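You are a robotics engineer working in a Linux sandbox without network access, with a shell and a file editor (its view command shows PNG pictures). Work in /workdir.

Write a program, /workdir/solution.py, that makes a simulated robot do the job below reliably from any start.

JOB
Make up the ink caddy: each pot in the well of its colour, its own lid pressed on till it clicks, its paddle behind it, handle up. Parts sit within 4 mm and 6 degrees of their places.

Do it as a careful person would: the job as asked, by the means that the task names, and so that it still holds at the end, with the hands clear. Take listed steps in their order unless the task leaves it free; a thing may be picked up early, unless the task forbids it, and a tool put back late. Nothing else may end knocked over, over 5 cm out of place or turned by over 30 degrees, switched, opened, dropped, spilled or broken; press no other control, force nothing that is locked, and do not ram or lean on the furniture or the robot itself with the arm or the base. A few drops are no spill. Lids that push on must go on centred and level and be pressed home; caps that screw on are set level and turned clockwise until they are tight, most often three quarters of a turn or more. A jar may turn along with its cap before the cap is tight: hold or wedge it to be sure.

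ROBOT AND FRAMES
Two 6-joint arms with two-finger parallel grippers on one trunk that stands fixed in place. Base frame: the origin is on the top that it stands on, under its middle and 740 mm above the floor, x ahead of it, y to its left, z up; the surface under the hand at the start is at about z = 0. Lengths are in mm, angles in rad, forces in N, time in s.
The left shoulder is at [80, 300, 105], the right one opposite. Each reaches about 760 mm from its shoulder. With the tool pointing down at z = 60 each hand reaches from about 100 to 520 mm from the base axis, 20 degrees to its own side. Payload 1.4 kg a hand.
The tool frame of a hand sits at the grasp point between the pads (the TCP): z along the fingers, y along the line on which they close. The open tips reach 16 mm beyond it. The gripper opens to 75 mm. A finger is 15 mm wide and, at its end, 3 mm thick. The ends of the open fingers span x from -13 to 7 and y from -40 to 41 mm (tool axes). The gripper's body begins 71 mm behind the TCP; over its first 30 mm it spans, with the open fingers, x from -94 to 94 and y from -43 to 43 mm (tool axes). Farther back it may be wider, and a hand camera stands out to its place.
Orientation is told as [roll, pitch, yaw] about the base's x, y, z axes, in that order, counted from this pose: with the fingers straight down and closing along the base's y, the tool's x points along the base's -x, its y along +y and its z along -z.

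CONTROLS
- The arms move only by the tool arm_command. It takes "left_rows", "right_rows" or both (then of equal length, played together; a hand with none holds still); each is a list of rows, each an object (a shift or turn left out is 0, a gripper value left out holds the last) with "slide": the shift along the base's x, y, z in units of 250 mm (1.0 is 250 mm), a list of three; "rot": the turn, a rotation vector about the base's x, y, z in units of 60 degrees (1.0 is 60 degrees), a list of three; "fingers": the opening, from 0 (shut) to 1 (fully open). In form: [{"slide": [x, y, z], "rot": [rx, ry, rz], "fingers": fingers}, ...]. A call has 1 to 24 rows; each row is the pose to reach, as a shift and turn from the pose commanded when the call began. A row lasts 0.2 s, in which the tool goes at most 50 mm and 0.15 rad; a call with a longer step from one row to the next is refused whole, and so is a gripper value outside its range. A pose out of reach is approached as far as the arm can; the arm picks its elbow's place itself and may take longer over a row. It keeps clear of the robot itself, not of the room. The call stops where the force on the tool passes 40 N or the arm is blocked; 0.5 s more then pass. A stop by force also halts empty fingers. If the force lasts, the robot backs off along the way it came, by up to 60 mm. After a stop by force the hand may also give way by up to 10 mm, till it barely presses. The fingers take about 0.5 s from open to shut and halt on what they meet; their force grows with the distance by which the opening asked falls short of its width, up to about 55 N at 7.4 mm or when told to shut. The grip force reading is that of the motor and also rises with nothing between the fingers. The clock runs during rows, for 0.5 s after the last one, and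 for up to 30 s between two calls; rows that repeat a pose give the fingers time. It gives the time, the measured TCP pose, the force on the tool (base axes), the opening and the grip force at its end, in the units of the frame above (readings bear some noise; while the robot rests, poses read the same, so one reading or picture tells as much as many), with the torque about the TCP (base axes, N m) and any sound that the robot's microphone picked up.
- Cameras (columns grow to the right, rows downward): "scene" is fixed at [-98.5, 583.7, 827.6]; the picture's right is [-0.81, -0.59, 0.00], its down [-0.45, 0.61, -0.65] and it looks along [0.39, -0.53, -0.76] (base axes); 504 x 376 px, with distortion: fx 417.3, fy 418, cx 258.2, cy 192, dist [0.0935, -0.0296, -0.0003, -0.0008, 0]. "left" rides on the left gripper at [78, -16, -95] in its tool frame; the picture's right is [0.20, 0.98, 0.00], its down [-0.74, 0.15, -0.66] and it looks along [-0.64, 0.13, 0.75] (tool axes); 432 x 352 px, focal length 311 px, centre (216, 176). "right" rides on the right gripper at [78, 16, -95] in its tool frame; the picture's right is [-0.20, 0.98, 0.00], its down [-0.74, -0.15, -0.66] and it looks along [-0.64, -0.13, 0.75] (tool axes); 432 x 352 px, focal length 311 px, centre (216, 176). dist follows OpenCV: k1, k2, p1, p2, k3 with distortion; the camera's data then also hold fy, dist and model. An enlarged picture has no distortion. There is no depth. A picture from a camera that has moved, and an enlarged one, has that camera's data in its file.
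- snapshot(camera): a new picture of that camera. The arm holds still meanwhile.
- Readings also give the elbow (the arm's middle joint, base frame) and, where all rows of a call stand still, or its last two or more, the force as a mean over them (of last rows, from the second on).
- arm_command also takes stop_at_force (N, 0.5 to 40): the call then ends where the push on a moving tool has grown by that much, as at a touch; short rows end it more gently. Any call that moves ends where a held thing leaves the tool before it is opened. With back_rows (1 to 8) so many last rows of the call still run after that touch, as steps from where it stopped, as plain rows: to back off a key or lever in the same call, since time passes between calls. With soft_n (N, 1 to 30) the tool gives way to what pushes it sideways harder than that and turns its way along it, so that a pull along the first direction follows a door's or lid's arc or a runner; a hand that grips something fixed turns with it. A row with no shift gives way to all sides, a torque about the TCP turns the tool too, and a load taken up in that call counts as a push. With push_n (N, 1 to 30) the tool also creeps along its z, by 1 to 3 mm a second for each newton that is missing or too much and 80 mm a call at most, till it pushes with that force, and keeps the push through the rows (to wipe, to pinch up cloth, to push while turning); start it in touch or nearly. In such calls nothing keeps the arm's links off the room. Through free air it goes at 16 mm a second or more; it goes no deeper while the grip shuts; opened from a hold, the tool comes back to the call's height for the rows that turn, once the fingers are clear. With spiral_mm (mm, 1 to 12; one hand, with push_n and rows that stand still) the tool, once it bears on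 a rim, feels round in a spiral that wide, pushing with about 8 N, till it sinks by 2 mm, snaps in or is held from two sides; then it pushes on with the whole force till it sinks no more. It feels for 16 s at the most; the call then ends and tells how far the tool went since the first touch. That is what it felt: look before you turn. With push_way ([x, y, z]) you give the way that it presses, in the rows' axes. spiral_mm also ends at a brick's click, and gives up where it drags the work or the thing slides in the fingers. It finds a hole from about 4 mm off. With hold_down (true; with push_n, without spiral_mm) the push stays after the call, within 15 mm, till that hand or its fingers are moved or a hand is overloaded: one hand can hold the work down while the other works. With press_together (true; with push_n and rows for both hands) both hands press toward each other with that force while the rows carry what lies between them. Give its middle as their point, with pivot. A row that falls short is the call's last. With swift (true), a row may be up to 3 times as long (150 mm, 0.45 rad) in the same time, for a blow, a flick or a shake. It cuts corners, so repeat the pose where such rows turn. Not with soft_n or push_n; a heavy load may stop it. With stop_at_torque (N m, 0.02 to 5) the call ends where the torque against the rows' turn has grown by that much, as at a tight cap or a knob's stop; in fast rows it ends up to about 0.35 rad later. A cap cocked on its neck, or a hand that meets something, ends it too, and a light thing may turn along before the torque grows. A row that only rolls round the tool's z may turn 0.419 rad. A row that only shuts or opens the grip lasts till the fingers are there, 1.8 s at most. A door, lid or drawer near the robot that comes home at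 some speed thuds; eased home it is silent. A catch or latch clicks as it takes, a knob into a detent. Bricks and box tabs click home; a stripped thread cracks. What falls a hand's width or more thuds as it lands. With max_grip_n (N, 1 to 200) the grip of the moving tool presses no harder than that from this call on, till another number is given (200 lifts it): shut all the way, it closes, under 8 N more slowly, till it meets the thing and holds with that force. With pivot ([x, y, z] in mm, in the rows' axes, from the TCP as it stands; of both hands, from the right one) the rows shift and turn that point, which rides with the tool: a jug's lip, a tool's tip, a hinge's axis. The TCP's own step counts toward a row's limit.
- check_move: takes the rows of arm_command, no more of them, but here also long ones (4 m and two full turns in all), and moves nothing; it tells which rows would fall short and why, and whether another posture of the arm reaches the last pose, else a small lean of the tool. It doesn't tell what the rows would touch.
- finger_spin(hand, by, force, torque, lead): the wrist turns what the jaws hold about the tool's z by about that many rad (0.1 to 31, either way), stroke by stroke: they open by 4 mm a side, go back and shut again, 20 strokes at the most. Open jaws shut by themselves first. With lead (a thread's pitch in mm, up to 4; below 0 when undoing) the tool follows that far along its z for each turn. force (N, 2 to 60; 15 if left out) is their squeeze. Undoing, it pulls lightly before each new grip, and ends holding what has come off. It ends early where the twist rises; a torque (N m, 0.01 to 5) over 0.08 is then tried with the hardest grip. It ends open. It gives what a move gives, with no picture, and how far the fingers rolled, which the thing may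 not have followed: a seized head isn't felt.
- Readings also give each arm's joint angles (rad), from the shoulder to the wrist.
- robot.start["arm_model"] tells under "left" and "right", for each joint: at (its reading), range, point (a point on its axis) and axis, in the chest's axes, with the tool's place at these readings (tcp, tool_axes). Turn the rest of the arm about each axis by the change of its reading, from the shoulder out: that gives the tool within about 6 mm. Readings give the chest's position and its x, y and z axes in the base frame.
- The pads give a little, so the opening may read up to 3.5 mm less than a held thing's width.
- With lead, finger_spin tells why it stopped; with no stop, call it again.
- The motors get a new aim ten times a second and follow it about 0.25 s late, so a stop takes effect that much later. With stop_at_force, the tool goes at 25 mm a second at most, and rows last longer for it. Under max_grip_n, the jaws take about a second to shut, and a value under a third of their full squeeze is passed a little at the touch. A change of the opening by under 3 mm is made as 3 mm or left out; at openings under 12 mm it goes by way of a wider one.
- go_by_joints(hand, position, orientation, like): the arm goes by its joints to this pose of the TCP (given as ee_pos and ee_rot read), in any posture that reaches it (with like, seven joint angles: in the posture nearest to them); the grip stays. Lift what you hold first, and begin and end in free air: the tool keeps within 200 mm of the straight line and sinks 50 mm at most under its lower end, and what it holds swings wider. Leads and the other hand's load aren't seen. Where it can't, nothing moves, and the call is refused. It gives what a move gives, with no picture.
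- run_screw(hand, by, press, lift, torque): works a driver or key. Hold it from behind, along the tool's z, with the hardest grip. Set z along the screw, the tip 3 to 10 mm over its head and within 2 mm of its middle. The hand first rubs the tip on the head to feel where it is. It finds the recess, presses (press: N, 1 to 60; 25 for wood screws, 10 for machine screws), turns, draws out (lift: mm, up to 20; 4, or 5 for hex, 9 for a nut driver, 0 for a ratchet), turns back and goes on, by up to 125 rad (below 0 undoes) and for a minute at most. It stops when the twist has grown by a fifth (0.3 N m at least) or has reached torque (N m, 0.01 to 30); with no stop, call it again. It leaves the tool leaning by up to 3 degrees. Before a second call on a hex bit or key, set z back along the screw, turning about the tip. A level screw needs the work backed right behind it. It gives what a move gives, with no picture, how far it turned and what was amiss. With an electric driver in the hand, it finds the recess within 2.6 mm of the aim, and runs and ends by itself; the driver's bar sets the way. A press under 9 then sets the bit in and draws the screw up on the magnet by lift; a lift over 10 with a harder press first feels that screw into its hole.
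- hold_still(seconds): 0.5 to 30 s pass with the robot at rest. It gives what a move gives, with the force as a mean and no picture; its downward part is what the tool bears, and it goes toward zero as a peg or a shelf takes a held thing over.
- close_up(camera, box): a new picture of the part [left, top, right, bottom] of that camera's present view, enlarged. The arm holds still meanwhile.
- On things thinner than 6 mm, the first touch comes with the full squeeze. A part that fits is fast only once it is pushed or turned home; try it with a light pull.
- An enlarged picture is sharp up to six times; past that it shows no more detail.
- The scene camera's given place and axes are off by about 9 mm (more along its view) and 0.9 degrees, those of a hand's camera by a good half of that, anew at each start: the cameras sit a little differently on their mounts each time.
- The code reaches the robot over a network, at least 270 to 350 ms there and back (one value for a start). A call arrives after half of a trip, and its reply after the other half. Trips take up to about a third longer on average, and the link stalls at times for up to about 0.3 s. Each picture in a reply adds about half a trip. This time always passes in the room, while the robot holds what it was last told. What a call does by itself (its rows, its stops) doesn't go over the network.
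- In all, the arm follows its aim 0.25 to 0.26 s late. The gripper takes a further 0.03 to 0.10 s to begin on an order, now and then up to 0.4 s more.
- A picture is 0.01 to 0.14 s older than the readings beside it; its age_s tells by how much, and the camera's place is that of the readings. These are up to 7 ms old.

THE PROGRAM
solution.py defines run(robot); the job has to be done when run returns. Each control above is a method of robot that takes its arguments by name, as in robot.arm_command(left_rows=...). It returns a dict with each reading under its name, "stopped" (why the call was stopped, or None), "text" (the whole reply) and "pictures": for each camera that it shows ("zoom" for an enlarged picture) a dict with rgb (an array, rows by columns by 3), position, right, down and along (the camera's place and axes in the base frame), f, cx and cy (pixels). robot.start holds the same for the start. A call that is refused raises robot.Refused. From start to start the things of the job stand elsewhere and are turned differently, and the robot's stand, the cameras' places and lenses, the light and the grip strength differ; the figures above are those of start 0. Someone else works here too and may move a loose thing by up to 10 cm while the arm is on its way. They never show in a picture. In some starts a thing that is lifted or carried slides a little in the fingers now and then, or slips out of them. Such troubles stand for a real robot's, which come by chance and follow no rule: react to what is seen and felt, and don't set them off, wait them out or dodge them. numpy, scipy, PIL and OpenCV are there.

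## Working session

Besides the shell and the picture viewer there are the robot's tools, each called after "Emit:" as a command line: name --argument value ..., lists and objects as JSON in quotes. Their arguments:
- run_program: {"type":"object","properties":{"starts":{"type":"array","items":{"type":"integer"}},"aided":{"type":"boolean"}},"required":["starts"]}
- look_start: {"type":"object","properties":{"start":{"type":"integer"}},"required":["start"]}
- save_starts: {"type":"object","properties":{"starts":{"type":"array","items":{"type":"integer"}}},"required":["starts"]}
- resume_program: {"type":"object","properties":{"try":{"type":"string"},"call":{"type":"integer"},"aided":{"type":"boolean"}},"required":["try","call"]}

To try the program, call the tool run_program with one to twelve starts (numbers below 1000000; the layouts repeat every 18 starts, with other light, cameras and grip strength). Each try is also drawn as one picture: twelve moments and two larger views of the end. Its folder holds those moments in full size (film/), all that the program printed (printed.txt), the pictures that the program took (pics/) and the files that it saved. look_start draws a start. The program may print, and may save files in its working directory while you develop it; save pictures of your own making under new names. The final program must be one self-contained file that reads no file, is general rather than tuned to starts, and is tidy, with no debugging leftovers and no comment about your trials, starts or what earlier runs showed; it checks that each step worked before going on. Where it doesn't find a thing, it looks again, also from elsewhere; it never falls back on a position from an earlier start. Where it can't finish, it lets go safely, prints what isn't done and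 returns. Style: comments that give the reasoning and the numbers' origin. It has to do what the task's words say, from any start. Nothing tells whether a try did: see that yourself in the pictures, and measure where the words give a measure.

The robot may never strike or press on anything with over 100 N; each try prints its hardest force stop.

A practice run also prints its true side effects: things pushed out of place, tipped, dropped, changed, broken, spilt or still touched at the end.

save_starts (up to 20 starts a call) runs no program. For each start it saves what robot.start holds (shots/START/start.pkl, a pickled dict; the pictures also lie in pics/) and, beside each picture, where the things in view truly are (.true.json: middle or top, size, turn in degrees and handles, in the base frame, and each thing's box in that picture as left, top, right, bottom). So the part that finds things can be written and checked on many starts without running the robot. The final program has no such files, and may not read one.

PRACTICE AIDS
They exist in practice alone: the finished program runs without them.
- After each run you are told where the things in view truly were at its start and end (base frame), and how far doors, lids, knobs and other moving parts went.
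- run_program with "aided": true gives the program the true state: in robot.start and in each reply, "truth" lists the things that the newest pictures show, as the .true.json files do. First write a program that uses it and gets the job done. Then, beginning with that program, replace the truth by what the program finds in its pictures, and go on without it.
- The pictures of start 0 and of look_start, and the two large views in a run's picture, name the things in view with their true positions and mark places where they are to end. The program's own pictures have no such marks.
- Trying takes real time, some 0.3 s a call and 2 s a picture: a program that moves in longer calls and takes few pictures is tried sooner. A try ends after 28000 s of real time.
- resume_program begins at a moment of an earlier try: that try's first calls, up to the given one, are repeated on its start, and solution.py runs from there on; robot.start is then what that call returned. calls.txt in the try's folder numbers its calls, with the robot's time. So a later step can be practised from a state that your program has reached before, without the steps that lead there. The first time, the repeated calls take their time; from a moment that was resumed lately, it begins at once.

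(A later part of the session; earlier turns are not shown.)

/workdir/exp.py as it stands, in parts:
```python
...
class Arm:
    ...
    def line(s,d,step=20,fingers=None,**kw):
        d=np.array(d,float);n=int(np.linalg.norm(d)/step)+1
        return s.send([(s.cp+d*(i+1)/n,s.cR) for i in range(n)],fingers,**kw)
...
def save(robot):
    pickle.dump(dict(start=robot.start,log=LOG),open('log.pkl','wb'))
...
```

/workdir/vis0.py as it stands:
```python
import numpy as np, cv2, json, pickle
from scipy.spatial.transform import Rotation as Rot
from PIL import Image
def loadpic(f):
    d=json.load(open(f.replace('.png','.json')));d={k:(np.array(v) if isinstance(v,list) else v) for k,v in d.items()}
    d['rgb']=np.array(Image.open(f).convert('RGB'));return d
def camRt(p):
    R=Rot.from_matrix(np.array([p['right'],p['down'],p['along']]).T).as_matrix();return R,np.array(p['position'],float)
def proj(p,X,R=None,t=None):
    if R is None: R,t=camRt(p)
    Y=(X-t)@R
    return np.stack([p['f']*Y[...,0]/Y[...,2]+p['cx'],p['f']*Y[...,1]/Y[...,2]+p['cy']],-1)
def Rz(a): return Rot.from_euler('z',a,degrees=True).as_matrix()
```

View /workdir/pics/m.png

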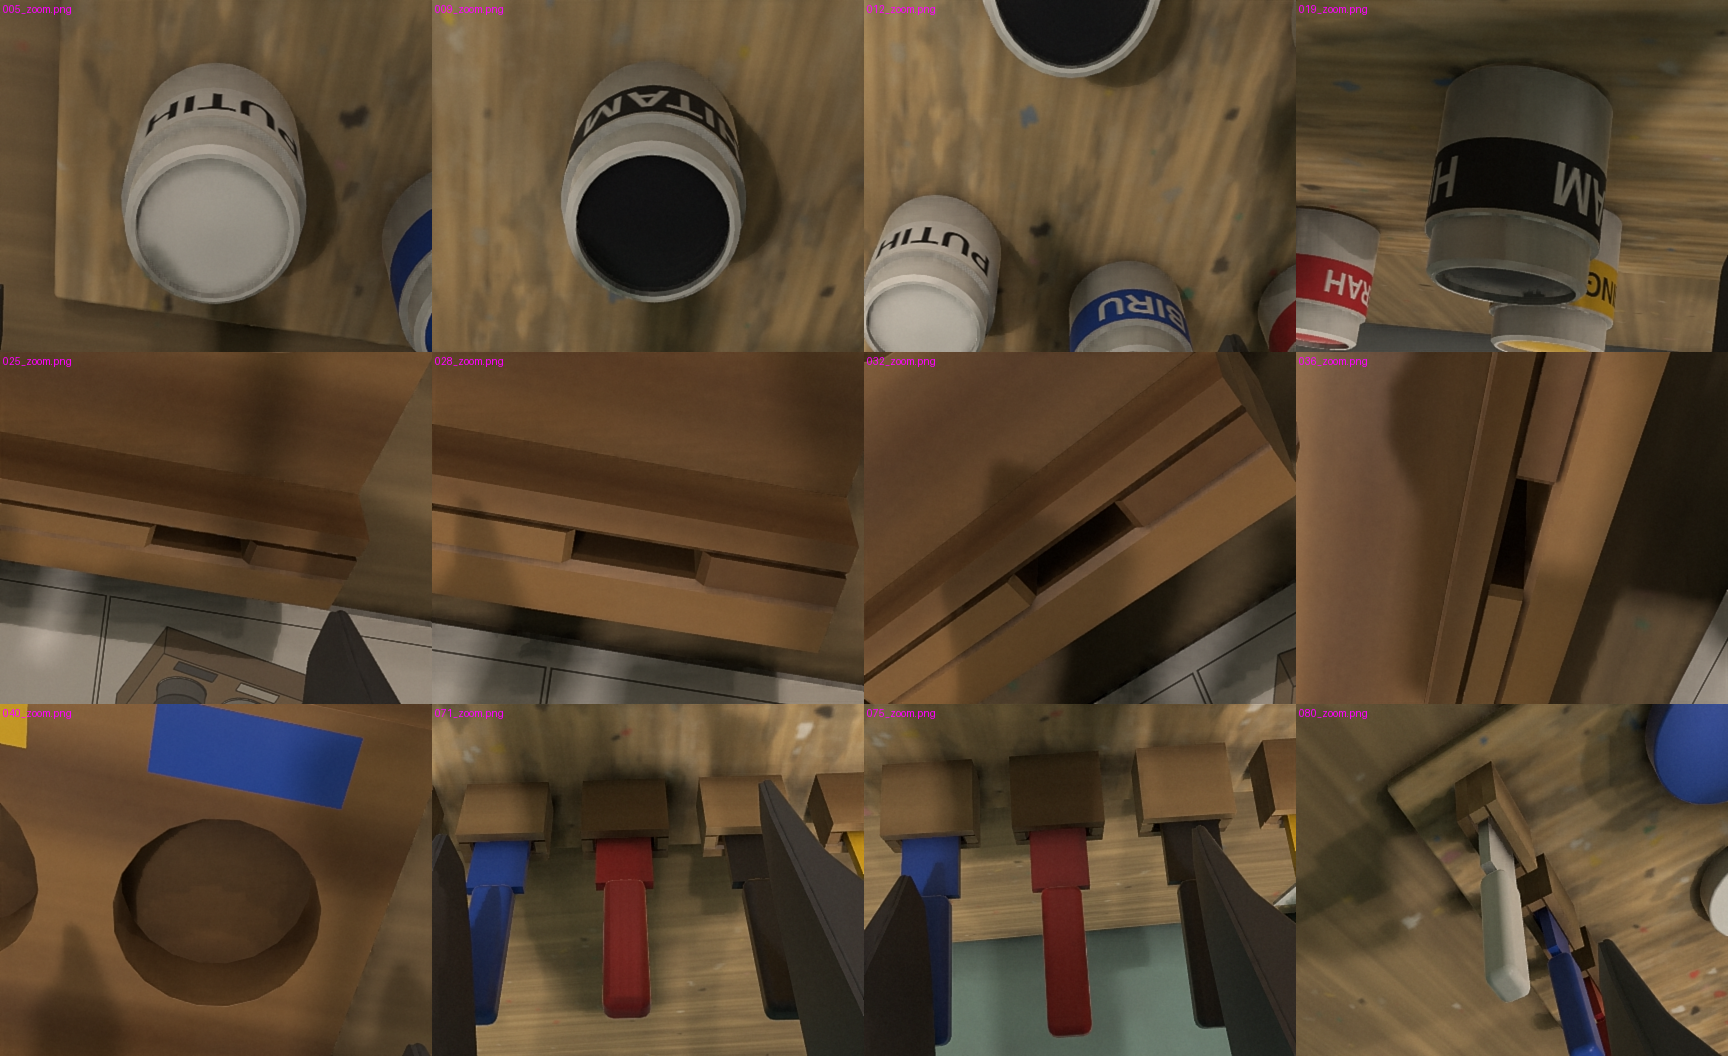

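View /workdir/pics/m2.png

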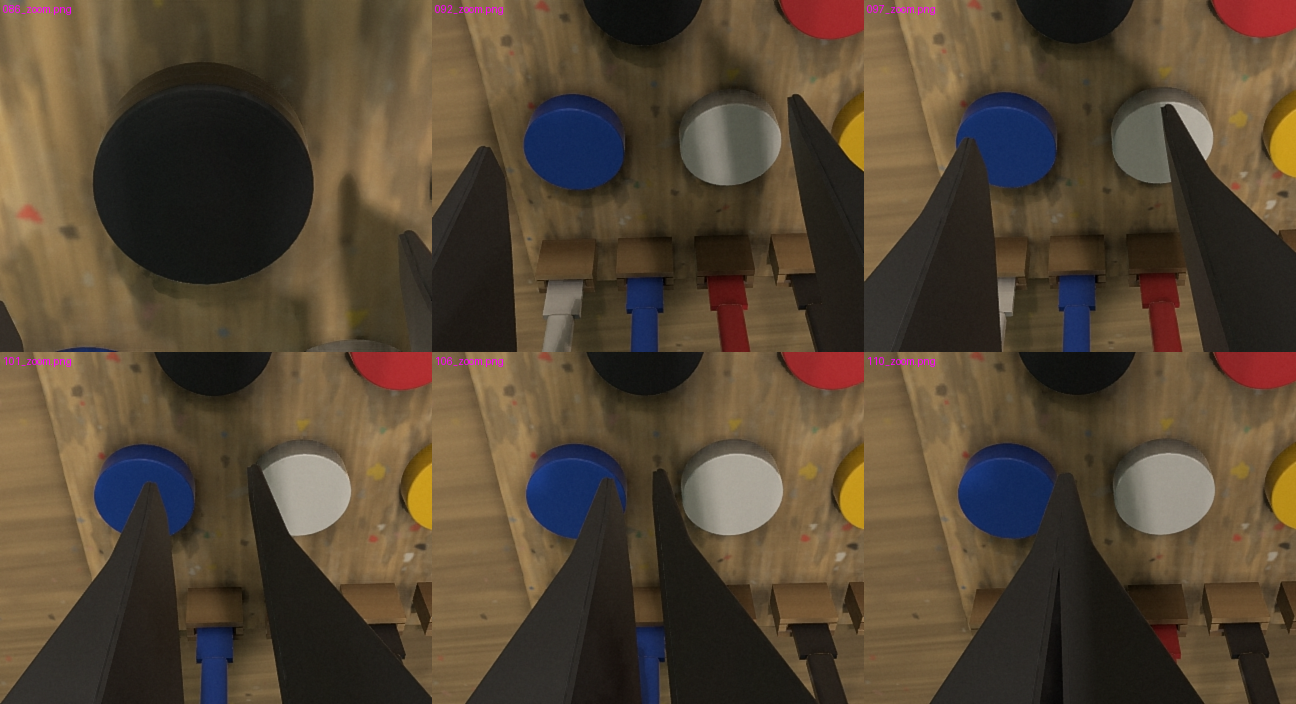

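```bash
cd /workdir; cat > fit0.py <<'E'
from vis0 import *
from scipy.optimize import least_squares
from scipy.ndimage import gaussian_filter1d
def rv(R): return Rot.from_matrix(R).as_rotvec()
def Rm(v): return Rot.from_rotvec(v).as_matrix()
G0=dict(zd=30,wy=-15,rw=23.4,ly0=-58.5,ly1=-44.5,lw=20,sy0=48,sy1=54,sw=11.5,sz=48.5,ry0=39,pitch=64)
COL=dict(blue=(.1,.25,.75),yellow=(.85,.68,.1),red=(.75,.15,.16),white=(.85,.85,.82),black=(.13,.13,.13))
WOOD=np.array([.55,.37,.2])
def seg(a,b,step=2.,m=1.):
    a=np.array(a,float);b=np.array(b,float);L=np.linalg.norm(b-a);t=(b-a)/L
    n=step;s=np.linspace(m,L-m,n)
    return a+s[:,None]*t,np.tile(t,(n,1))
def model(g):
    X=[];T=[];C=[];K=[]
    def add(xt,c,k):
        X.append(xt[0]);T.append(xt[1]);C.append(np.tile(c,(len(xt[0]),1)));K.extend([k]*len(xt[0]))
    dark=-np.ones(3)/3**.5
    for i,(n,c) in enumerate(COL.items()):
        x=g['pitch']*(i-2);a=np.arange(40)*np.pi/20
        add((np.c_[x+g['rw']*np.cos(a),g['wy']+g['rw']*np.sin(a),a*0+g['zd']],np.c_[-np.sin(a),np.cos(a),a*0]),dark,'well')
        d=np.log(np.array(c)+.05)-np.log(WOOD+.05);d/=np.linalg.norm(d)
        z=g['zd']+.3
        P=[(x-g['lw'],g['ly0'],z),(x+g['lw'],g['ly0'],z),(x+g['lw'],g['ly1'],z),(x-g['lw'],g['ly1'],z)]
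        for k in range(4): add(seg(P[k],P[(k+1)%4],[12,5][k%2],1.5),d,'label')
        z=g['sz']
        P=[(x-g['sw'],g['sy0'],z),(x+g['sw'],g['sy0'],z),(x+g['sw'],g['sy1'],z),(x-g['sw'],g['sy1'],z)]
        for k in range(4): add(seg(P[k],P[(k+1)%4],[8,3][k%2],1.5),dark,'slot%d'%k)
    z=g['zd'];o=np.zeros(3)
    add(seg((-165,-63,z),(165,-63,z),40),o,'front')
    add(seg((-165,-63,z),(-165,39,z),15),o,'end');add(seg((165,-63,z),(165,39,z),15),o,'end')
    add(seg((-165,g['ry0'],50),(165,g['ry0'],50),40),o,'rail0');add(seg((-165,63,50),(165,63,50),40),o,'rail1')
    return np.vstack(X),np.vstack(T),np.vstack(C),np.array(K)
FING={'left':[[(104,112),(112,125),(75,290),(60,352),(0,352),(0,215)],[(292,145),(310,160),(432,300),(432,352),(260,352),(275,170)]],
      'right':[[(137,140),(152,170),(165,315),(230,315),(230,352),(0,352),(0,310)],[(316,108),(432,195),(432,352),(355,352),(308,130)]]}
def fmask(side):
    m=np.zeros((352,432),np.uint8)
    for p in FING[side]: cv2.fillPoly(m,[np.array(p)],1)
    return cv2.dilate(m,np.ones((15,15),np.uint8))>0
def prep(p): 
    return cv2.GaussianBlur(p['rgb'].astype('f')/255,(0,0),.5)
def measure(p,img,R,t,X,T,C,rng,mask=None):
    u=proj(p,X,R,t);d=proj(p,X+T*.1,R,t)-u;d/=np.linalg.norm(d,axis=1)[:,None]
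    n=np.c_[d[:,1],-d[:,0]]  # towards the inside for ccw loops seen from above
    s=np.arange(-rng-2,rng+2.01,.5)
    pr=0
    for o in (-1,0,1):
        m=(u[:,None]+s[None,:,None]*n[:,None]+o*d[:,None]-.5).astype('f')
        pr=pr+cv2.remap(img,m[...,0],m[...,1],cv2.INTER_LINEAR,borderMode=cv2.BORDER_REPLICATE)/3
    g=gaussian_filter1d(pr,1.2,axis=1,order=1)*2/(gaussian_filter1d(pr,6,axis=1)+.05)
    e=np.where(np.abs(C).sum(1)[:,None]>0,np.einsum('nsk,nk->ns',g,C),np.linalg.norm(g,axis=2)*.8)
    k=np.argmax((e*(1-.5*(s/(rng+2))**2))[:,4:-4],1)+4;i=np.arange(len(k))
    a,b,c=e[i,k-1],e[i,k],e[i,k+1]
    off=s[k]+.5*np.clip(.5*(a-c)/np.minimum(a-2*b+c,-1e-9),-1,1)
    H,W=img.shape[:2]
    ok=(u[:,0]>3)&(u[:,0]<W-3)&(u[:,1]>3)&(u[:,1]<H-3)&(b>.03)&(((X-t)@R)[:,2]>10)
    if mask is not None: ok&=~mask[np.clip(u[:,1].astype(int),0,H-1),np.clip(u[:,0].astype(int),0,W-1)]
    return u+off[:,None]*n,n,ok,b
def coarse(p,img,R,t,X,T,C,mask,rng=40):
    L=np.log(cv2.GaussianBlur(img,(0,0),1.5)+.05)
    gx=cv2.Sobel(L,-1,1,0)/8;gy=cv2.Sobel(L,-1,0,1)/8;gx[mask]=0;gy[mask]=0
    best=(-1,)
    sh=np.stack(np.meshgrid(np.arange(-rng,rng+1,2),np.arange(-rng,rng+1,2)),-1).reshape(-1,2)
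    for a in (-4,-2,0,2,4):
        R2=R@Rm([0,0,np.radians(a)])
        u=proj(p,X,R2,t);d=proj(p,X+T*.1,R2,t)-u;d/=np.linalg.norm(d,axis=1)[:,None];n=np.c_[d[:,1],-d[:,0]]
        ok=(u[:,0]>-rng)&(u[:,0]<432+rng)&(u[:,1]>-rng)&(u[:,1]<352+rng)&(np.abs(C).sum(1)>0)
        m=(u[ok][:,None]+sh[None]-.5).astype('f')
        e=np.einsum('nsk,nk->ns',cv2.remap(gx,m[...,0],m[...,1],1)*n[ok,0,None,None]+cv2.remap(gy,m[...,0],m[...,1],1)*n[ok,1,None,None],C[ok])
        sc=np.clip(e,-.02,.1).sum(0);k=sc.argmax()
        if sc[k]>best[0]: best=(sc[k],R2@Rm([sh[k,1]/p['f'],-sh[k,0]/p['f'],0]))
    return best[1]
def track(p,R,t,M,mask):
    img=prep(p);X,T,C,K=M
    R=coarse(p,img,R,t,X,T,C,mask)
    for rng in (8,6,4,3,2,2):
        z,n,ok,b=measure(p,img,R,t,X,T,C,rng,mask)
        f=lambda x:np.r_[((proj(p,X[ok],R@Rm(x[:3]),t+x[3:])-z[ok])*n[ok]).sum(1),x[:3]*5,x[3:]*.02]
        r=least_squares(f,np.zeros(6),loss='cauchy',f_scale=rng/5,x_scale=[.005]*3+[1]*3)
        R=R@Rm(r.x[:3]);t=t+r.x[3:]
    return R,t,z,n,ok,r.fun[:-6]
if __name__=='__main__':
    M=model(G0);V=[];ims=[]
    for s in (0,3,4):
        D=pickle.load(open(f'runs/005_start{s}/log.pkl','rb'))
        c=[t for t in D['start']['truth'] if t['name']=='ink caddy'][0];Rc=Rz(c['yaw']);tc=np.r_[c['centre'][:2],0]
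        for e in D['log']:
            if e['kind']=='pic' and e['tag']=='caddy':
                p=e['pic'];R,t=camRt(p);R=Rc.T@R;t=Rc.T@(t-tc)
                R2,t2,z,n,ok,res=track(p,R,t,M,fmask(e['side']))
                V.append(dict(s=s,e=e,p=p,R=R2,t=t2,Rc=Rc,tc=tc))
                dR=Rc@R2@R.T@Rc.T
                dt=Rc@t2+tc+dR@(e['p']-camRt(p)[1])-e['p']
                print(s,e['side'][0],e['p'].round(),'n',ok.sum(),'in',(abs(res)<.7).sum(),'rot',np.degrees(rv(dR)).round(1),'tool',np.degrees(e['R'].T@rv(dR)).round(1),'tcp',dt.round(1))
                im=cv2.resize(p['rgb'],None,fx=2,fy=2)
                for u in proj(p,M[0][ok],R2,t2): cv2.circle(im,tuple((u*2).astype(int)),1,(0,255,0),-1)
                ims.append(im)
    pickle.dump(V,open('V.pkl','wb'))
    Image.fromarray(np.vstack([np.hstack([ims[1],ims[4]]),np.hstack([ims[30],ims[50]])])).save('pics/m.png')
E
python3 fit0.py
```

```text
0 l [290.  85. 169.] n 485 in 262 rot [ 1.1 -2.6 -2.3] tool [-2.1 -1.1  2.7] tcp [  2.    7.6 -11.9]
0 l [311.  52. 152.] n 373 in 178 rot [ 0.9 -2.4 -2.7] tool [-0.6 -2.4  2.8] tcp [ -4.   10.6 -11.2]
0 l [313.  -7. 152.] n 379 in 186 rot [ 1.2 -1.2 -2.7] tool [-0.7 -1.2  2.9] tcp [  0.2  13.1 -11.1]
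0 l [256.  24. 228.] n 387 in 219 rot [ 3.3 -3.6 -0.7] tool [-4.1  0.6  2.6] tcp [ -3.2   1.9 -10.5]
0 l [343.  56. 102.] n 317 in 168 rot [ 0.8 -4.  -2.2] tool [-3.2 -2.5  2.2] tcp [ 3.5  6.1 -9.2]
0 l [344.  56.  96.] n 266 in 135 rot [ 1.2 -1.2 -2.8] tool [-1.2 -1.2  2.8] tcp [ 0.6  9.7 -9.5]
0 l [342.  -3. 102.] n 282 in 146 rot [ 2.1 -3.9 -1.2] tool [-4.  -1.1  1.9] tcp [ 5.3  8.  -8.1]
0 l [347. 118.  96.] n 246 in 121 rot [ 1.2 -2.5 -2.6] tool [-2.3 -1.4  2.6] tcp [ 3.4  5.9 -7.9]
0 l [384.  58. 132.] n 137 in 93 rot [-3.  -5.5 -5.1] tool [ 3.8 -5.4  4.5] tcp [-11.6  17.8  -1.6]
0 l [346. -56. 104.] n 214 in 116 rot [ 3.3 -3.9 -0.2] tool [-4.6  0.1  2.3] tcp [ 6.5  8.6 -8.2]
0 l [352.  23. 112.] n 299 in 126 rot [ 2.4 -3.  -2. ] tool [-3.   1.8  2.6] tcp [ 6.5  1.1 -4.9]
0 r [ 291. -101.  169.] n 399 in 195 rot [-3.7 -2.2  0.8] tool [ 4.   0.8 -1.5] tcp [  0.1 -12.3  -2.4]
0 r [312. -67. 150.] n 266 in 212 rot [-3.   1.4  1.7] tool [ 2.8  1.4 -1.9] tcp [  4.9 -14.2  -3.5]
0 r [314.  -8. 151.] n 389 in 179 rot [-4.1 -2.7  1.3] tool [ 3.8 -2.7 -2.1] tcp [ -1.1 -15.4  -5.4]
0 r [255. -38. 228.] n 406 in 230 rot [-4.9 -1.8 -0.1] tool [ 4.   2.8 -1.8] tcp [ -0.4 -11.7  -3.4]
0 r [343. -69. 102.] n 283 in 159 rot [-3.5 -2.7  1.3] tool [ 4.4  0.1 -1.4] tcp [  2.9 -11.3   3.1]
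0 r [344. -70.  96.] n 154 in 136 rot [-3.   1.   1.7] tool [ 3.   1.  -1.7] tcp [  3.7 -12.8  -3. ]
0 r [342. -12. 102.] n 309 in 133 rot [-3.7 -2.1  0.9] tool [ 3.9  1.2 -1.6] tcp [  5.5 -14.5  -1.8]
0 r [ 346. -133.   96.] n 162 in 87 rot [-4.1 -5.3  0.7] tool [ 6.2 -2.5 -0.7] tcp [-1.1 -9.3  2.8]
0 r [384. -73. 131.] n 104 in 61 rot [-7.5 -9.3 -1. ] tool [ 7.6 -9.3 -0.5] tcp [-9.2 -6.7 -3.6]
0 r [345.  40. 105.] n 272 in 139 rot [-4.5 -2.2 -0. ] tool [ 4.2  1.9 -1.9] tcp [  4.2 -16.7  -5.1]
0 r [353. -38. 110.] n 346 in 169 rot [-3.9 -0.2  1.6] tool [ 0.6  3.8 -1.8] tcp [  7.9 -10.5   0.9]
3 l [307. 100. 172.] n 496 in 263 rot [ 0.6 -3.2 -2.4] tool [-2.1 -2.1  2.8] tcp [-7.4  0.3 -6.1]
3 l [325.  65. 152.] n 360 in 309 rot [ 0.2  0.  -2.8] tool [0.1 0.  2.8] tcp [-2.6 -1.3 -6.1]
3 l [329.   9. 152.] n 386 in 289 rot [ 0.6 -0.3 -2.5] tool [-0.2 -0.2  2.5] tcp [-1.3  0.  -7.5]
3 l [270.  38. 229.] n 371 in 238 rot [ 2.3 -4.3 -1.1] tool [-3.9 -0.9  3. ] tcp [-12.9  -4.3  -7.6]
3 l [357.  71. 102.] n 328 in 142 rot [-0.1 -3.3 -2.6] tool [-1.9 -2.6  2.6] tcp [-3.5  0.2 -5.6]
3 l [358.  69.  96.] n 262 in 205 rot [-0.  -0.5 -2.8] tool [-0.  -0.5  2.8] tcp [-2.3 -0.7 -6.4]
3 l [358.   9. 103.] n 320 in 176 rot [ 1.1 -4.  -1.9] tool [-3.2 -2.1  2.5] tcp [-3.4  2.3 -4.1]
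3 l [364. 131.  96.] n 236 in 118 rot [ 1.2 -3.5 -2.5] tool [-2.7 -2.5  2.5] tcp [-4.5 -1.2 -2.9]
3 l [398.  71. 132.] n 142 in 82 rot [ 3.5 -8.7  0.1] tool [-3.5 -8.7  0.6] tcp [-16.7  -4.8  -2.1]
3 l [361. -43. 106.] n 260 in 146 rot [ 1.9 -3.5 -1.5] tool [-2.9 -0.9  3. ] tcp [-2.2  3.7 -5.4]
3 l [370.  36. 112.] n 325 in 138 rot [ 1.8 -3.3 -2.7] tool [-3.   1.2  3.3] tcp [-1.7  0.5 -1.3]
3 r [305. -86. 170.] n 417 in 207 rot [-2.7 -3.3  4.2] tool [ 3.4 -0.7 -4.9] tcp [-8.9  0.7 -3.9]
3 r [329. -53. 151.] n 355 in 301 rot [-1.4  1.9  5. ] tool [ 0.9  1.9 -5.1] tcp [ 0.6  2.8 -2.8]
3 r [329.   6. 153.] n 436 in 211 rot [-2.1 -2.2  4.8] tool [ 1.3 -2.1 -5.1] tcp [-6.4  0.7 -4.2]
3 r [270. -23. 228.] n 379 in 254 rot [-4.2 -3.9  2.9] tool [ 4.   0.9 -5. ] tcp [-14.4   2.2  -3.2]
3 r [359. -58. 102.] n 302 in 140 rot [-1.5 -2.9  4.7] tool [ 2.9 -1.3 -4.7] tcp [-5.1  1.1 -0.2]
3 r [358. -57.  95.] n 248 in 198 rot [-1.2  1.1  5.1] tool [ 1.2  1.  -5.1] tcp [-0.9  2.8 -3.3]
3 r [358.   2. 102.] n 307 in 134 rot [-2.5 -2.6  4.3] tool [ 2.8 -0.1 -4.9] tcp [-3.7 -1.3 -1.6]
3 r [ 363. -119.   95.] n 223 in 110 rot [-2.1 -2.   4.9] tool [ 2.9 -0.6 -4.9] tcp [-3.6  2.9 -0.3]
3 r [400. -59. 132.] n 135 in 77 rot [-3.5 -8.3  3.6] tool [ 2.8 -8.2 -4.3] tcp [-13.3   4.2  -2.6]
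3 r [360.  55. 103.] n 214 in 171 rot [-2.9 -0.8  4. ] tool [ 0.6  1.7 -4.6] tcp [-0.7 -1.7 -7. ]
3 r [366. -24. 112.] n 333 in 168 rot [-3.2 -3.3  4.8] tool [ 2.9  2.6 -5.4] tcp [-5.  -1.1  1.2]
4 l [308.  91. 170.] n 508 in 383 rot [-1.4 -1.4  2.4] tool [-0.2 -1.9 -2.4] tcp [-3.6 -7.  -3.3]
4 l [329.  56. 151.] n 391 in 306 rot [-1.5 -2.2  2. ] tool [ 1.3 -2.2 -2.1] tcp [-3.4 -7.8 -5. ]
4 l [331.  -2. 152.] n 460 in 388 rot [-1.6 -2.   2.3] tool [ 1.2 -2.1 -2.6] tcp [-2.6 -7.9 -5. ]
4 l [274.  28. 227.] n 400 in 329 rot [-1.4 -0.6  2.4] tool [-0.6 -1.5 -2.4] tcp [-5.  -9.9 -0.3]
4 l [359.  63. 102.] n 321 in 239 rot [-1.3 -2.3  2.1] tool [-0.4 -2.6 -2.1] tcp [-4.9 -6.4 -6.2]
4 l [361.  61.  96.] n 263 in 202 rot [-0.9 -2.8  2.1] tool [ 0.9 -2.8 -2.2] tcp [-3.6 -6.5 -6.4]
4 l [360.   1. 103.] n 325 in 243 rot [-1.4 -1.9  2.4] tool [-0.7 -2.3 -2.3] tcp [-4.1 -5.6 -5.6]
4 l [364. 124.  96.] n 219 in 178 rot [-0.4 -2.1  2.6] tool [-0.8 -2.  -2.6] tcp [-4.6 -6.5 -4.6]
4 l [401.  62. 134.] n 240 in 227 rot [-1.5 -1.9  2.3] tool [ 1.  -1.9 -2.5] tcp [-1.1 -5.  -4. ]
4 l [364. -50. 103.] n 282 in 242 rot [-1.5 -1.1  2.2] tool [-0.8 -1.8 -2. ] tcp [-4.2 -5.9 -4.1]
4 l [370.  29. 111.] n 362 in 305 rot [-0.9 -1.3  2.1] tool [-1.5 -1.1 -1.9] tcp [-5.8 -5.7 -4.4]
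4 r [311. -96. 170.] n 425 in 335 rot [-3.8 -0.1  0.5] tool [ 2.8  2.3 -1. ] tcp [  9.5  -5.2 -11.3]
4 r [330. -60. 152.] n 355 in 276 rot [-4.1 -0.1  1. ] tool [ 4.  -0.1 -1.3] tcp [  8.5  -6.8 -12.6]
4 r [334.  -4. 151.] n 419 in 361 rot [-4.1 -0.5  0.6] tool [ 3.9 -0.5 -1.3] tcp [ 11.   -9.7 -12.9]
4 r [275. -32. 228.] n 419 in 342 rot [-4.  -0.5 -0.2] tool [ 2.8  2.8 -1. ] tcp [ 11.8  -3.7 -12.2]
4 r [360. -65. 100.] n 302 in 245 rot [-3.7  0.4  1.2] tool [ 2.6  2.6 -1.2] tcp [  9.2  -3.2 -11.2]
4 r [363. -64.  95.] n 158 in 57 rot [-0.5 -4.9  2.7] tool [ 0.5 -4.9 -2.6] tcp [-5.1 -9.5 -8.1]
4 r [361.  -5. 102.] n 321 in 256 rot [-3.8  0.3  0.6] tool [ 2.4  2.9 -1. ] tcp [ 10.3  -5.2 -12.3]
4 r [ 363. -127.   97.] n 181 in 156 rot [-3.   0.9  1.5] tool [ 2.2  2.3 -1.5] tcp [  9.2  -3.7 -12. ]
4 r [401. -68. 132.] n 196 in 188 rot [-3.7  0.9  0.6] tool [ 3.5  0.9 -1.2] tcp [ 10.1  -7.9 -12.1]
4 r [365.  46. 104.] n 293 in 234 rot [-3.9 -0.2 -0.1] tool [ 2.5  2.8 -1.1] tcp [ 10.6  -4.  -14.9]
4 r [370. -32. 112.] n 348 in 294 rot [-4.  -0.2  0.8] tool [ 0.7  3.9 -1. ] tcp [  4.5  -0.7 -10.9]
```

View /workdir/pics/m.png

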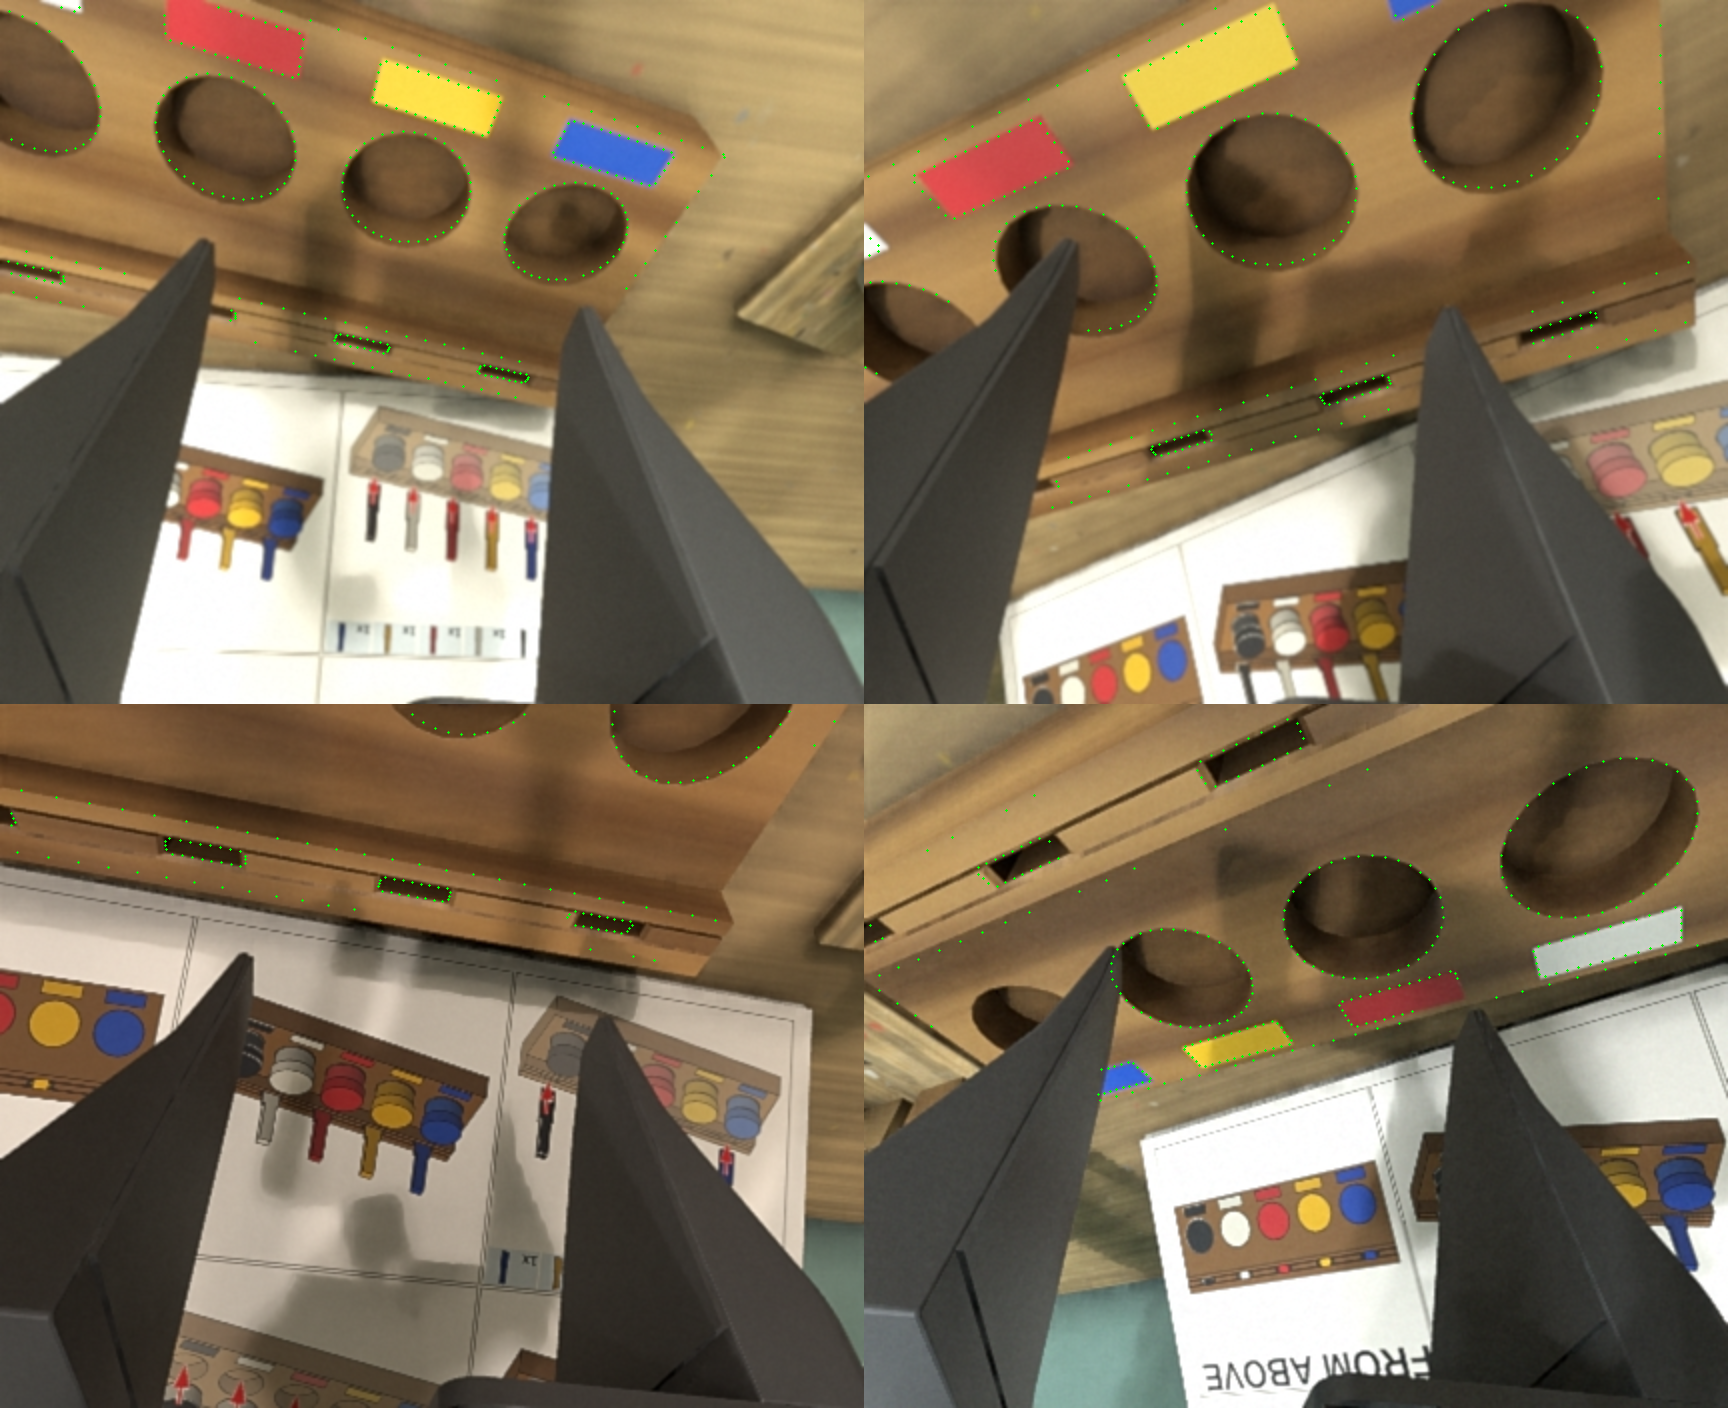

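```bash
cd /workdir; cat > fit1.py <<'E'
from fit0 import *
from scipy.sparse import lil_matrix
V=pickle.load(open('V.pkl','rb'))
g=dict(G0)
def sub(M,ks):
    k=np.isin(M[3],ks);return [m[k] for m in M]
deck=['well','label','front','end']
for v in V:
    p=v['p'];R,t=camRt(p);R=v['Rc'].T@R;t=v['Rc'].T@(t-v['tc'])
    v['R'],v['t'],z,n,ok,res=track(p,R,t,sub(model(g),deck),fmask(v['e']['side']));v['n']=(abs(res)<.7).sum();v['img']=prep(p)
V=[v for v in V if v['n']>170];print(len(V))
def ba(names,ks,rng):
    global g
    M=sub(model(g),ks)
    Z=[measure(v['p'],v['img'],v['R'],v['t'],*M[:3],rng,fmask(v['e']['side'])) for v in V]
    def f(x):
        h=dict(g);h.update({k:g[k]+x[i] for i,k in enumerate(names)});X=sub(model(h),ks)[0];x=x[len(names):].reshape(-1,6)
        return np.concatenate([((proj(v['p'],X[ok],v['R']@Rm(y[:3]/200),v['t']+y[3:])-z[ok])*n[ok]).sum(1) for v,y,(z,n,ok,b) in zip(V,x,Z)])
    N=[z[2].sum() for z in Z];S=lil_matrix((sum(N),len(names)+6*len(V)));S[:,:len(names)]=1;a=0
    for i,k in enumerate(N): S[a:a+k,len(names)+6*i:len(names)+6*i+6]=1;a+=k
    r=least_squares(f,np.zeros(S.shape[1]),jac_sparsity=S,loss='soft_l1',f_scale=.3,max_nfev=25,x_scale='jac')
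    for i,k in enumerate(names): g[k]+=r.x[i]
    for v,y in zip(V,r.x[len(names):].reshape(-1,6)): v['R']=v['R']@Rm(y[:3]/200);v['t']=v['t']+y[3:]
    K=np.concatenate([M[3][z[2]] for z in Z])
    print({k:round(float(x),2) for k,x in g.items()},{str(k):round(float(np.median(abs(r.fun[K==k]))),2) for k in ks})
ba(['wy','rw','ly0','ly1','lw','pitch'],deck,2)
ba(['wy','rw','ly0','ly1','lw','pitch'],deck,2)
pickle.dump((V,g),open('V2.pkl','wb'))
# rail: rectify at several heights
ims=[]
for v in [V[i] for i in (1,4,len(V)//2,len(V)-14,len(V)-10)]:
    row=[]
    for z in (46,48,50,52):
        u,w=np.meshgrid(np.arange(-90,20,.25),np.arange(80,25,-.25))
        m=proj(v['p'],np.stack([u,w,u*0+z],-1),v['R'],v['t']).astype('f')-.5
        im=cv2.remap(v['p']['rgb'],m[...,0],m[...,1],cv2.INTER_CUBIC)
        for k in range(30,80,5): cv2.line(im,(0,int((80-k)*4)),(30,int((80-k)*4)),(255,0,255));cv2.putText(im,str(k),(34,int((80-k)*4)+4),0,.4,(255,0,255))
        for k in (-76,-52,-12,12): cv2.line(im,((k+90)*4,0),((k+90)*4,90),(255,0,255))
        row.append(im)
    ims.append(np.hstack(row))
Image.fromarray(np.vstack(ims)).save('pics/m.png')
E
time python3 fit1.py
```

```text
42
{'zd': 30.0, 'wy': -14.94, 'rw': 23.33, 'ly0': -59.02, 'ly1': -44.67, 'lw': 20.11, 'sy0': 48.0, 'sy1': 54.0, 'sw': 11.5, 'sz': 48.5, 'ry0': 39.0, 'pitch': 63.98} {'well': 0.14, 'label': 0.26, 'front': 0.16, 'end': 0.15}
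{'zd': 30.0, 'wy': -14.95, 'rw': 23.33, 'ly0': -59.04, 'ly1': -44.68, 'lw': 20.11, 'sy0': 48.0, 'sy1': 54.0, 'sw': 11.5, 'sz': 48.5, 'ry0': 39.0, 'pitch': 63.98} {'well': 0.14, 'label': 0.27, 'front': 0.15, 'end': 0.14}
real	0m9.945s
user	0m11.640s
sys	0m0.907s
```

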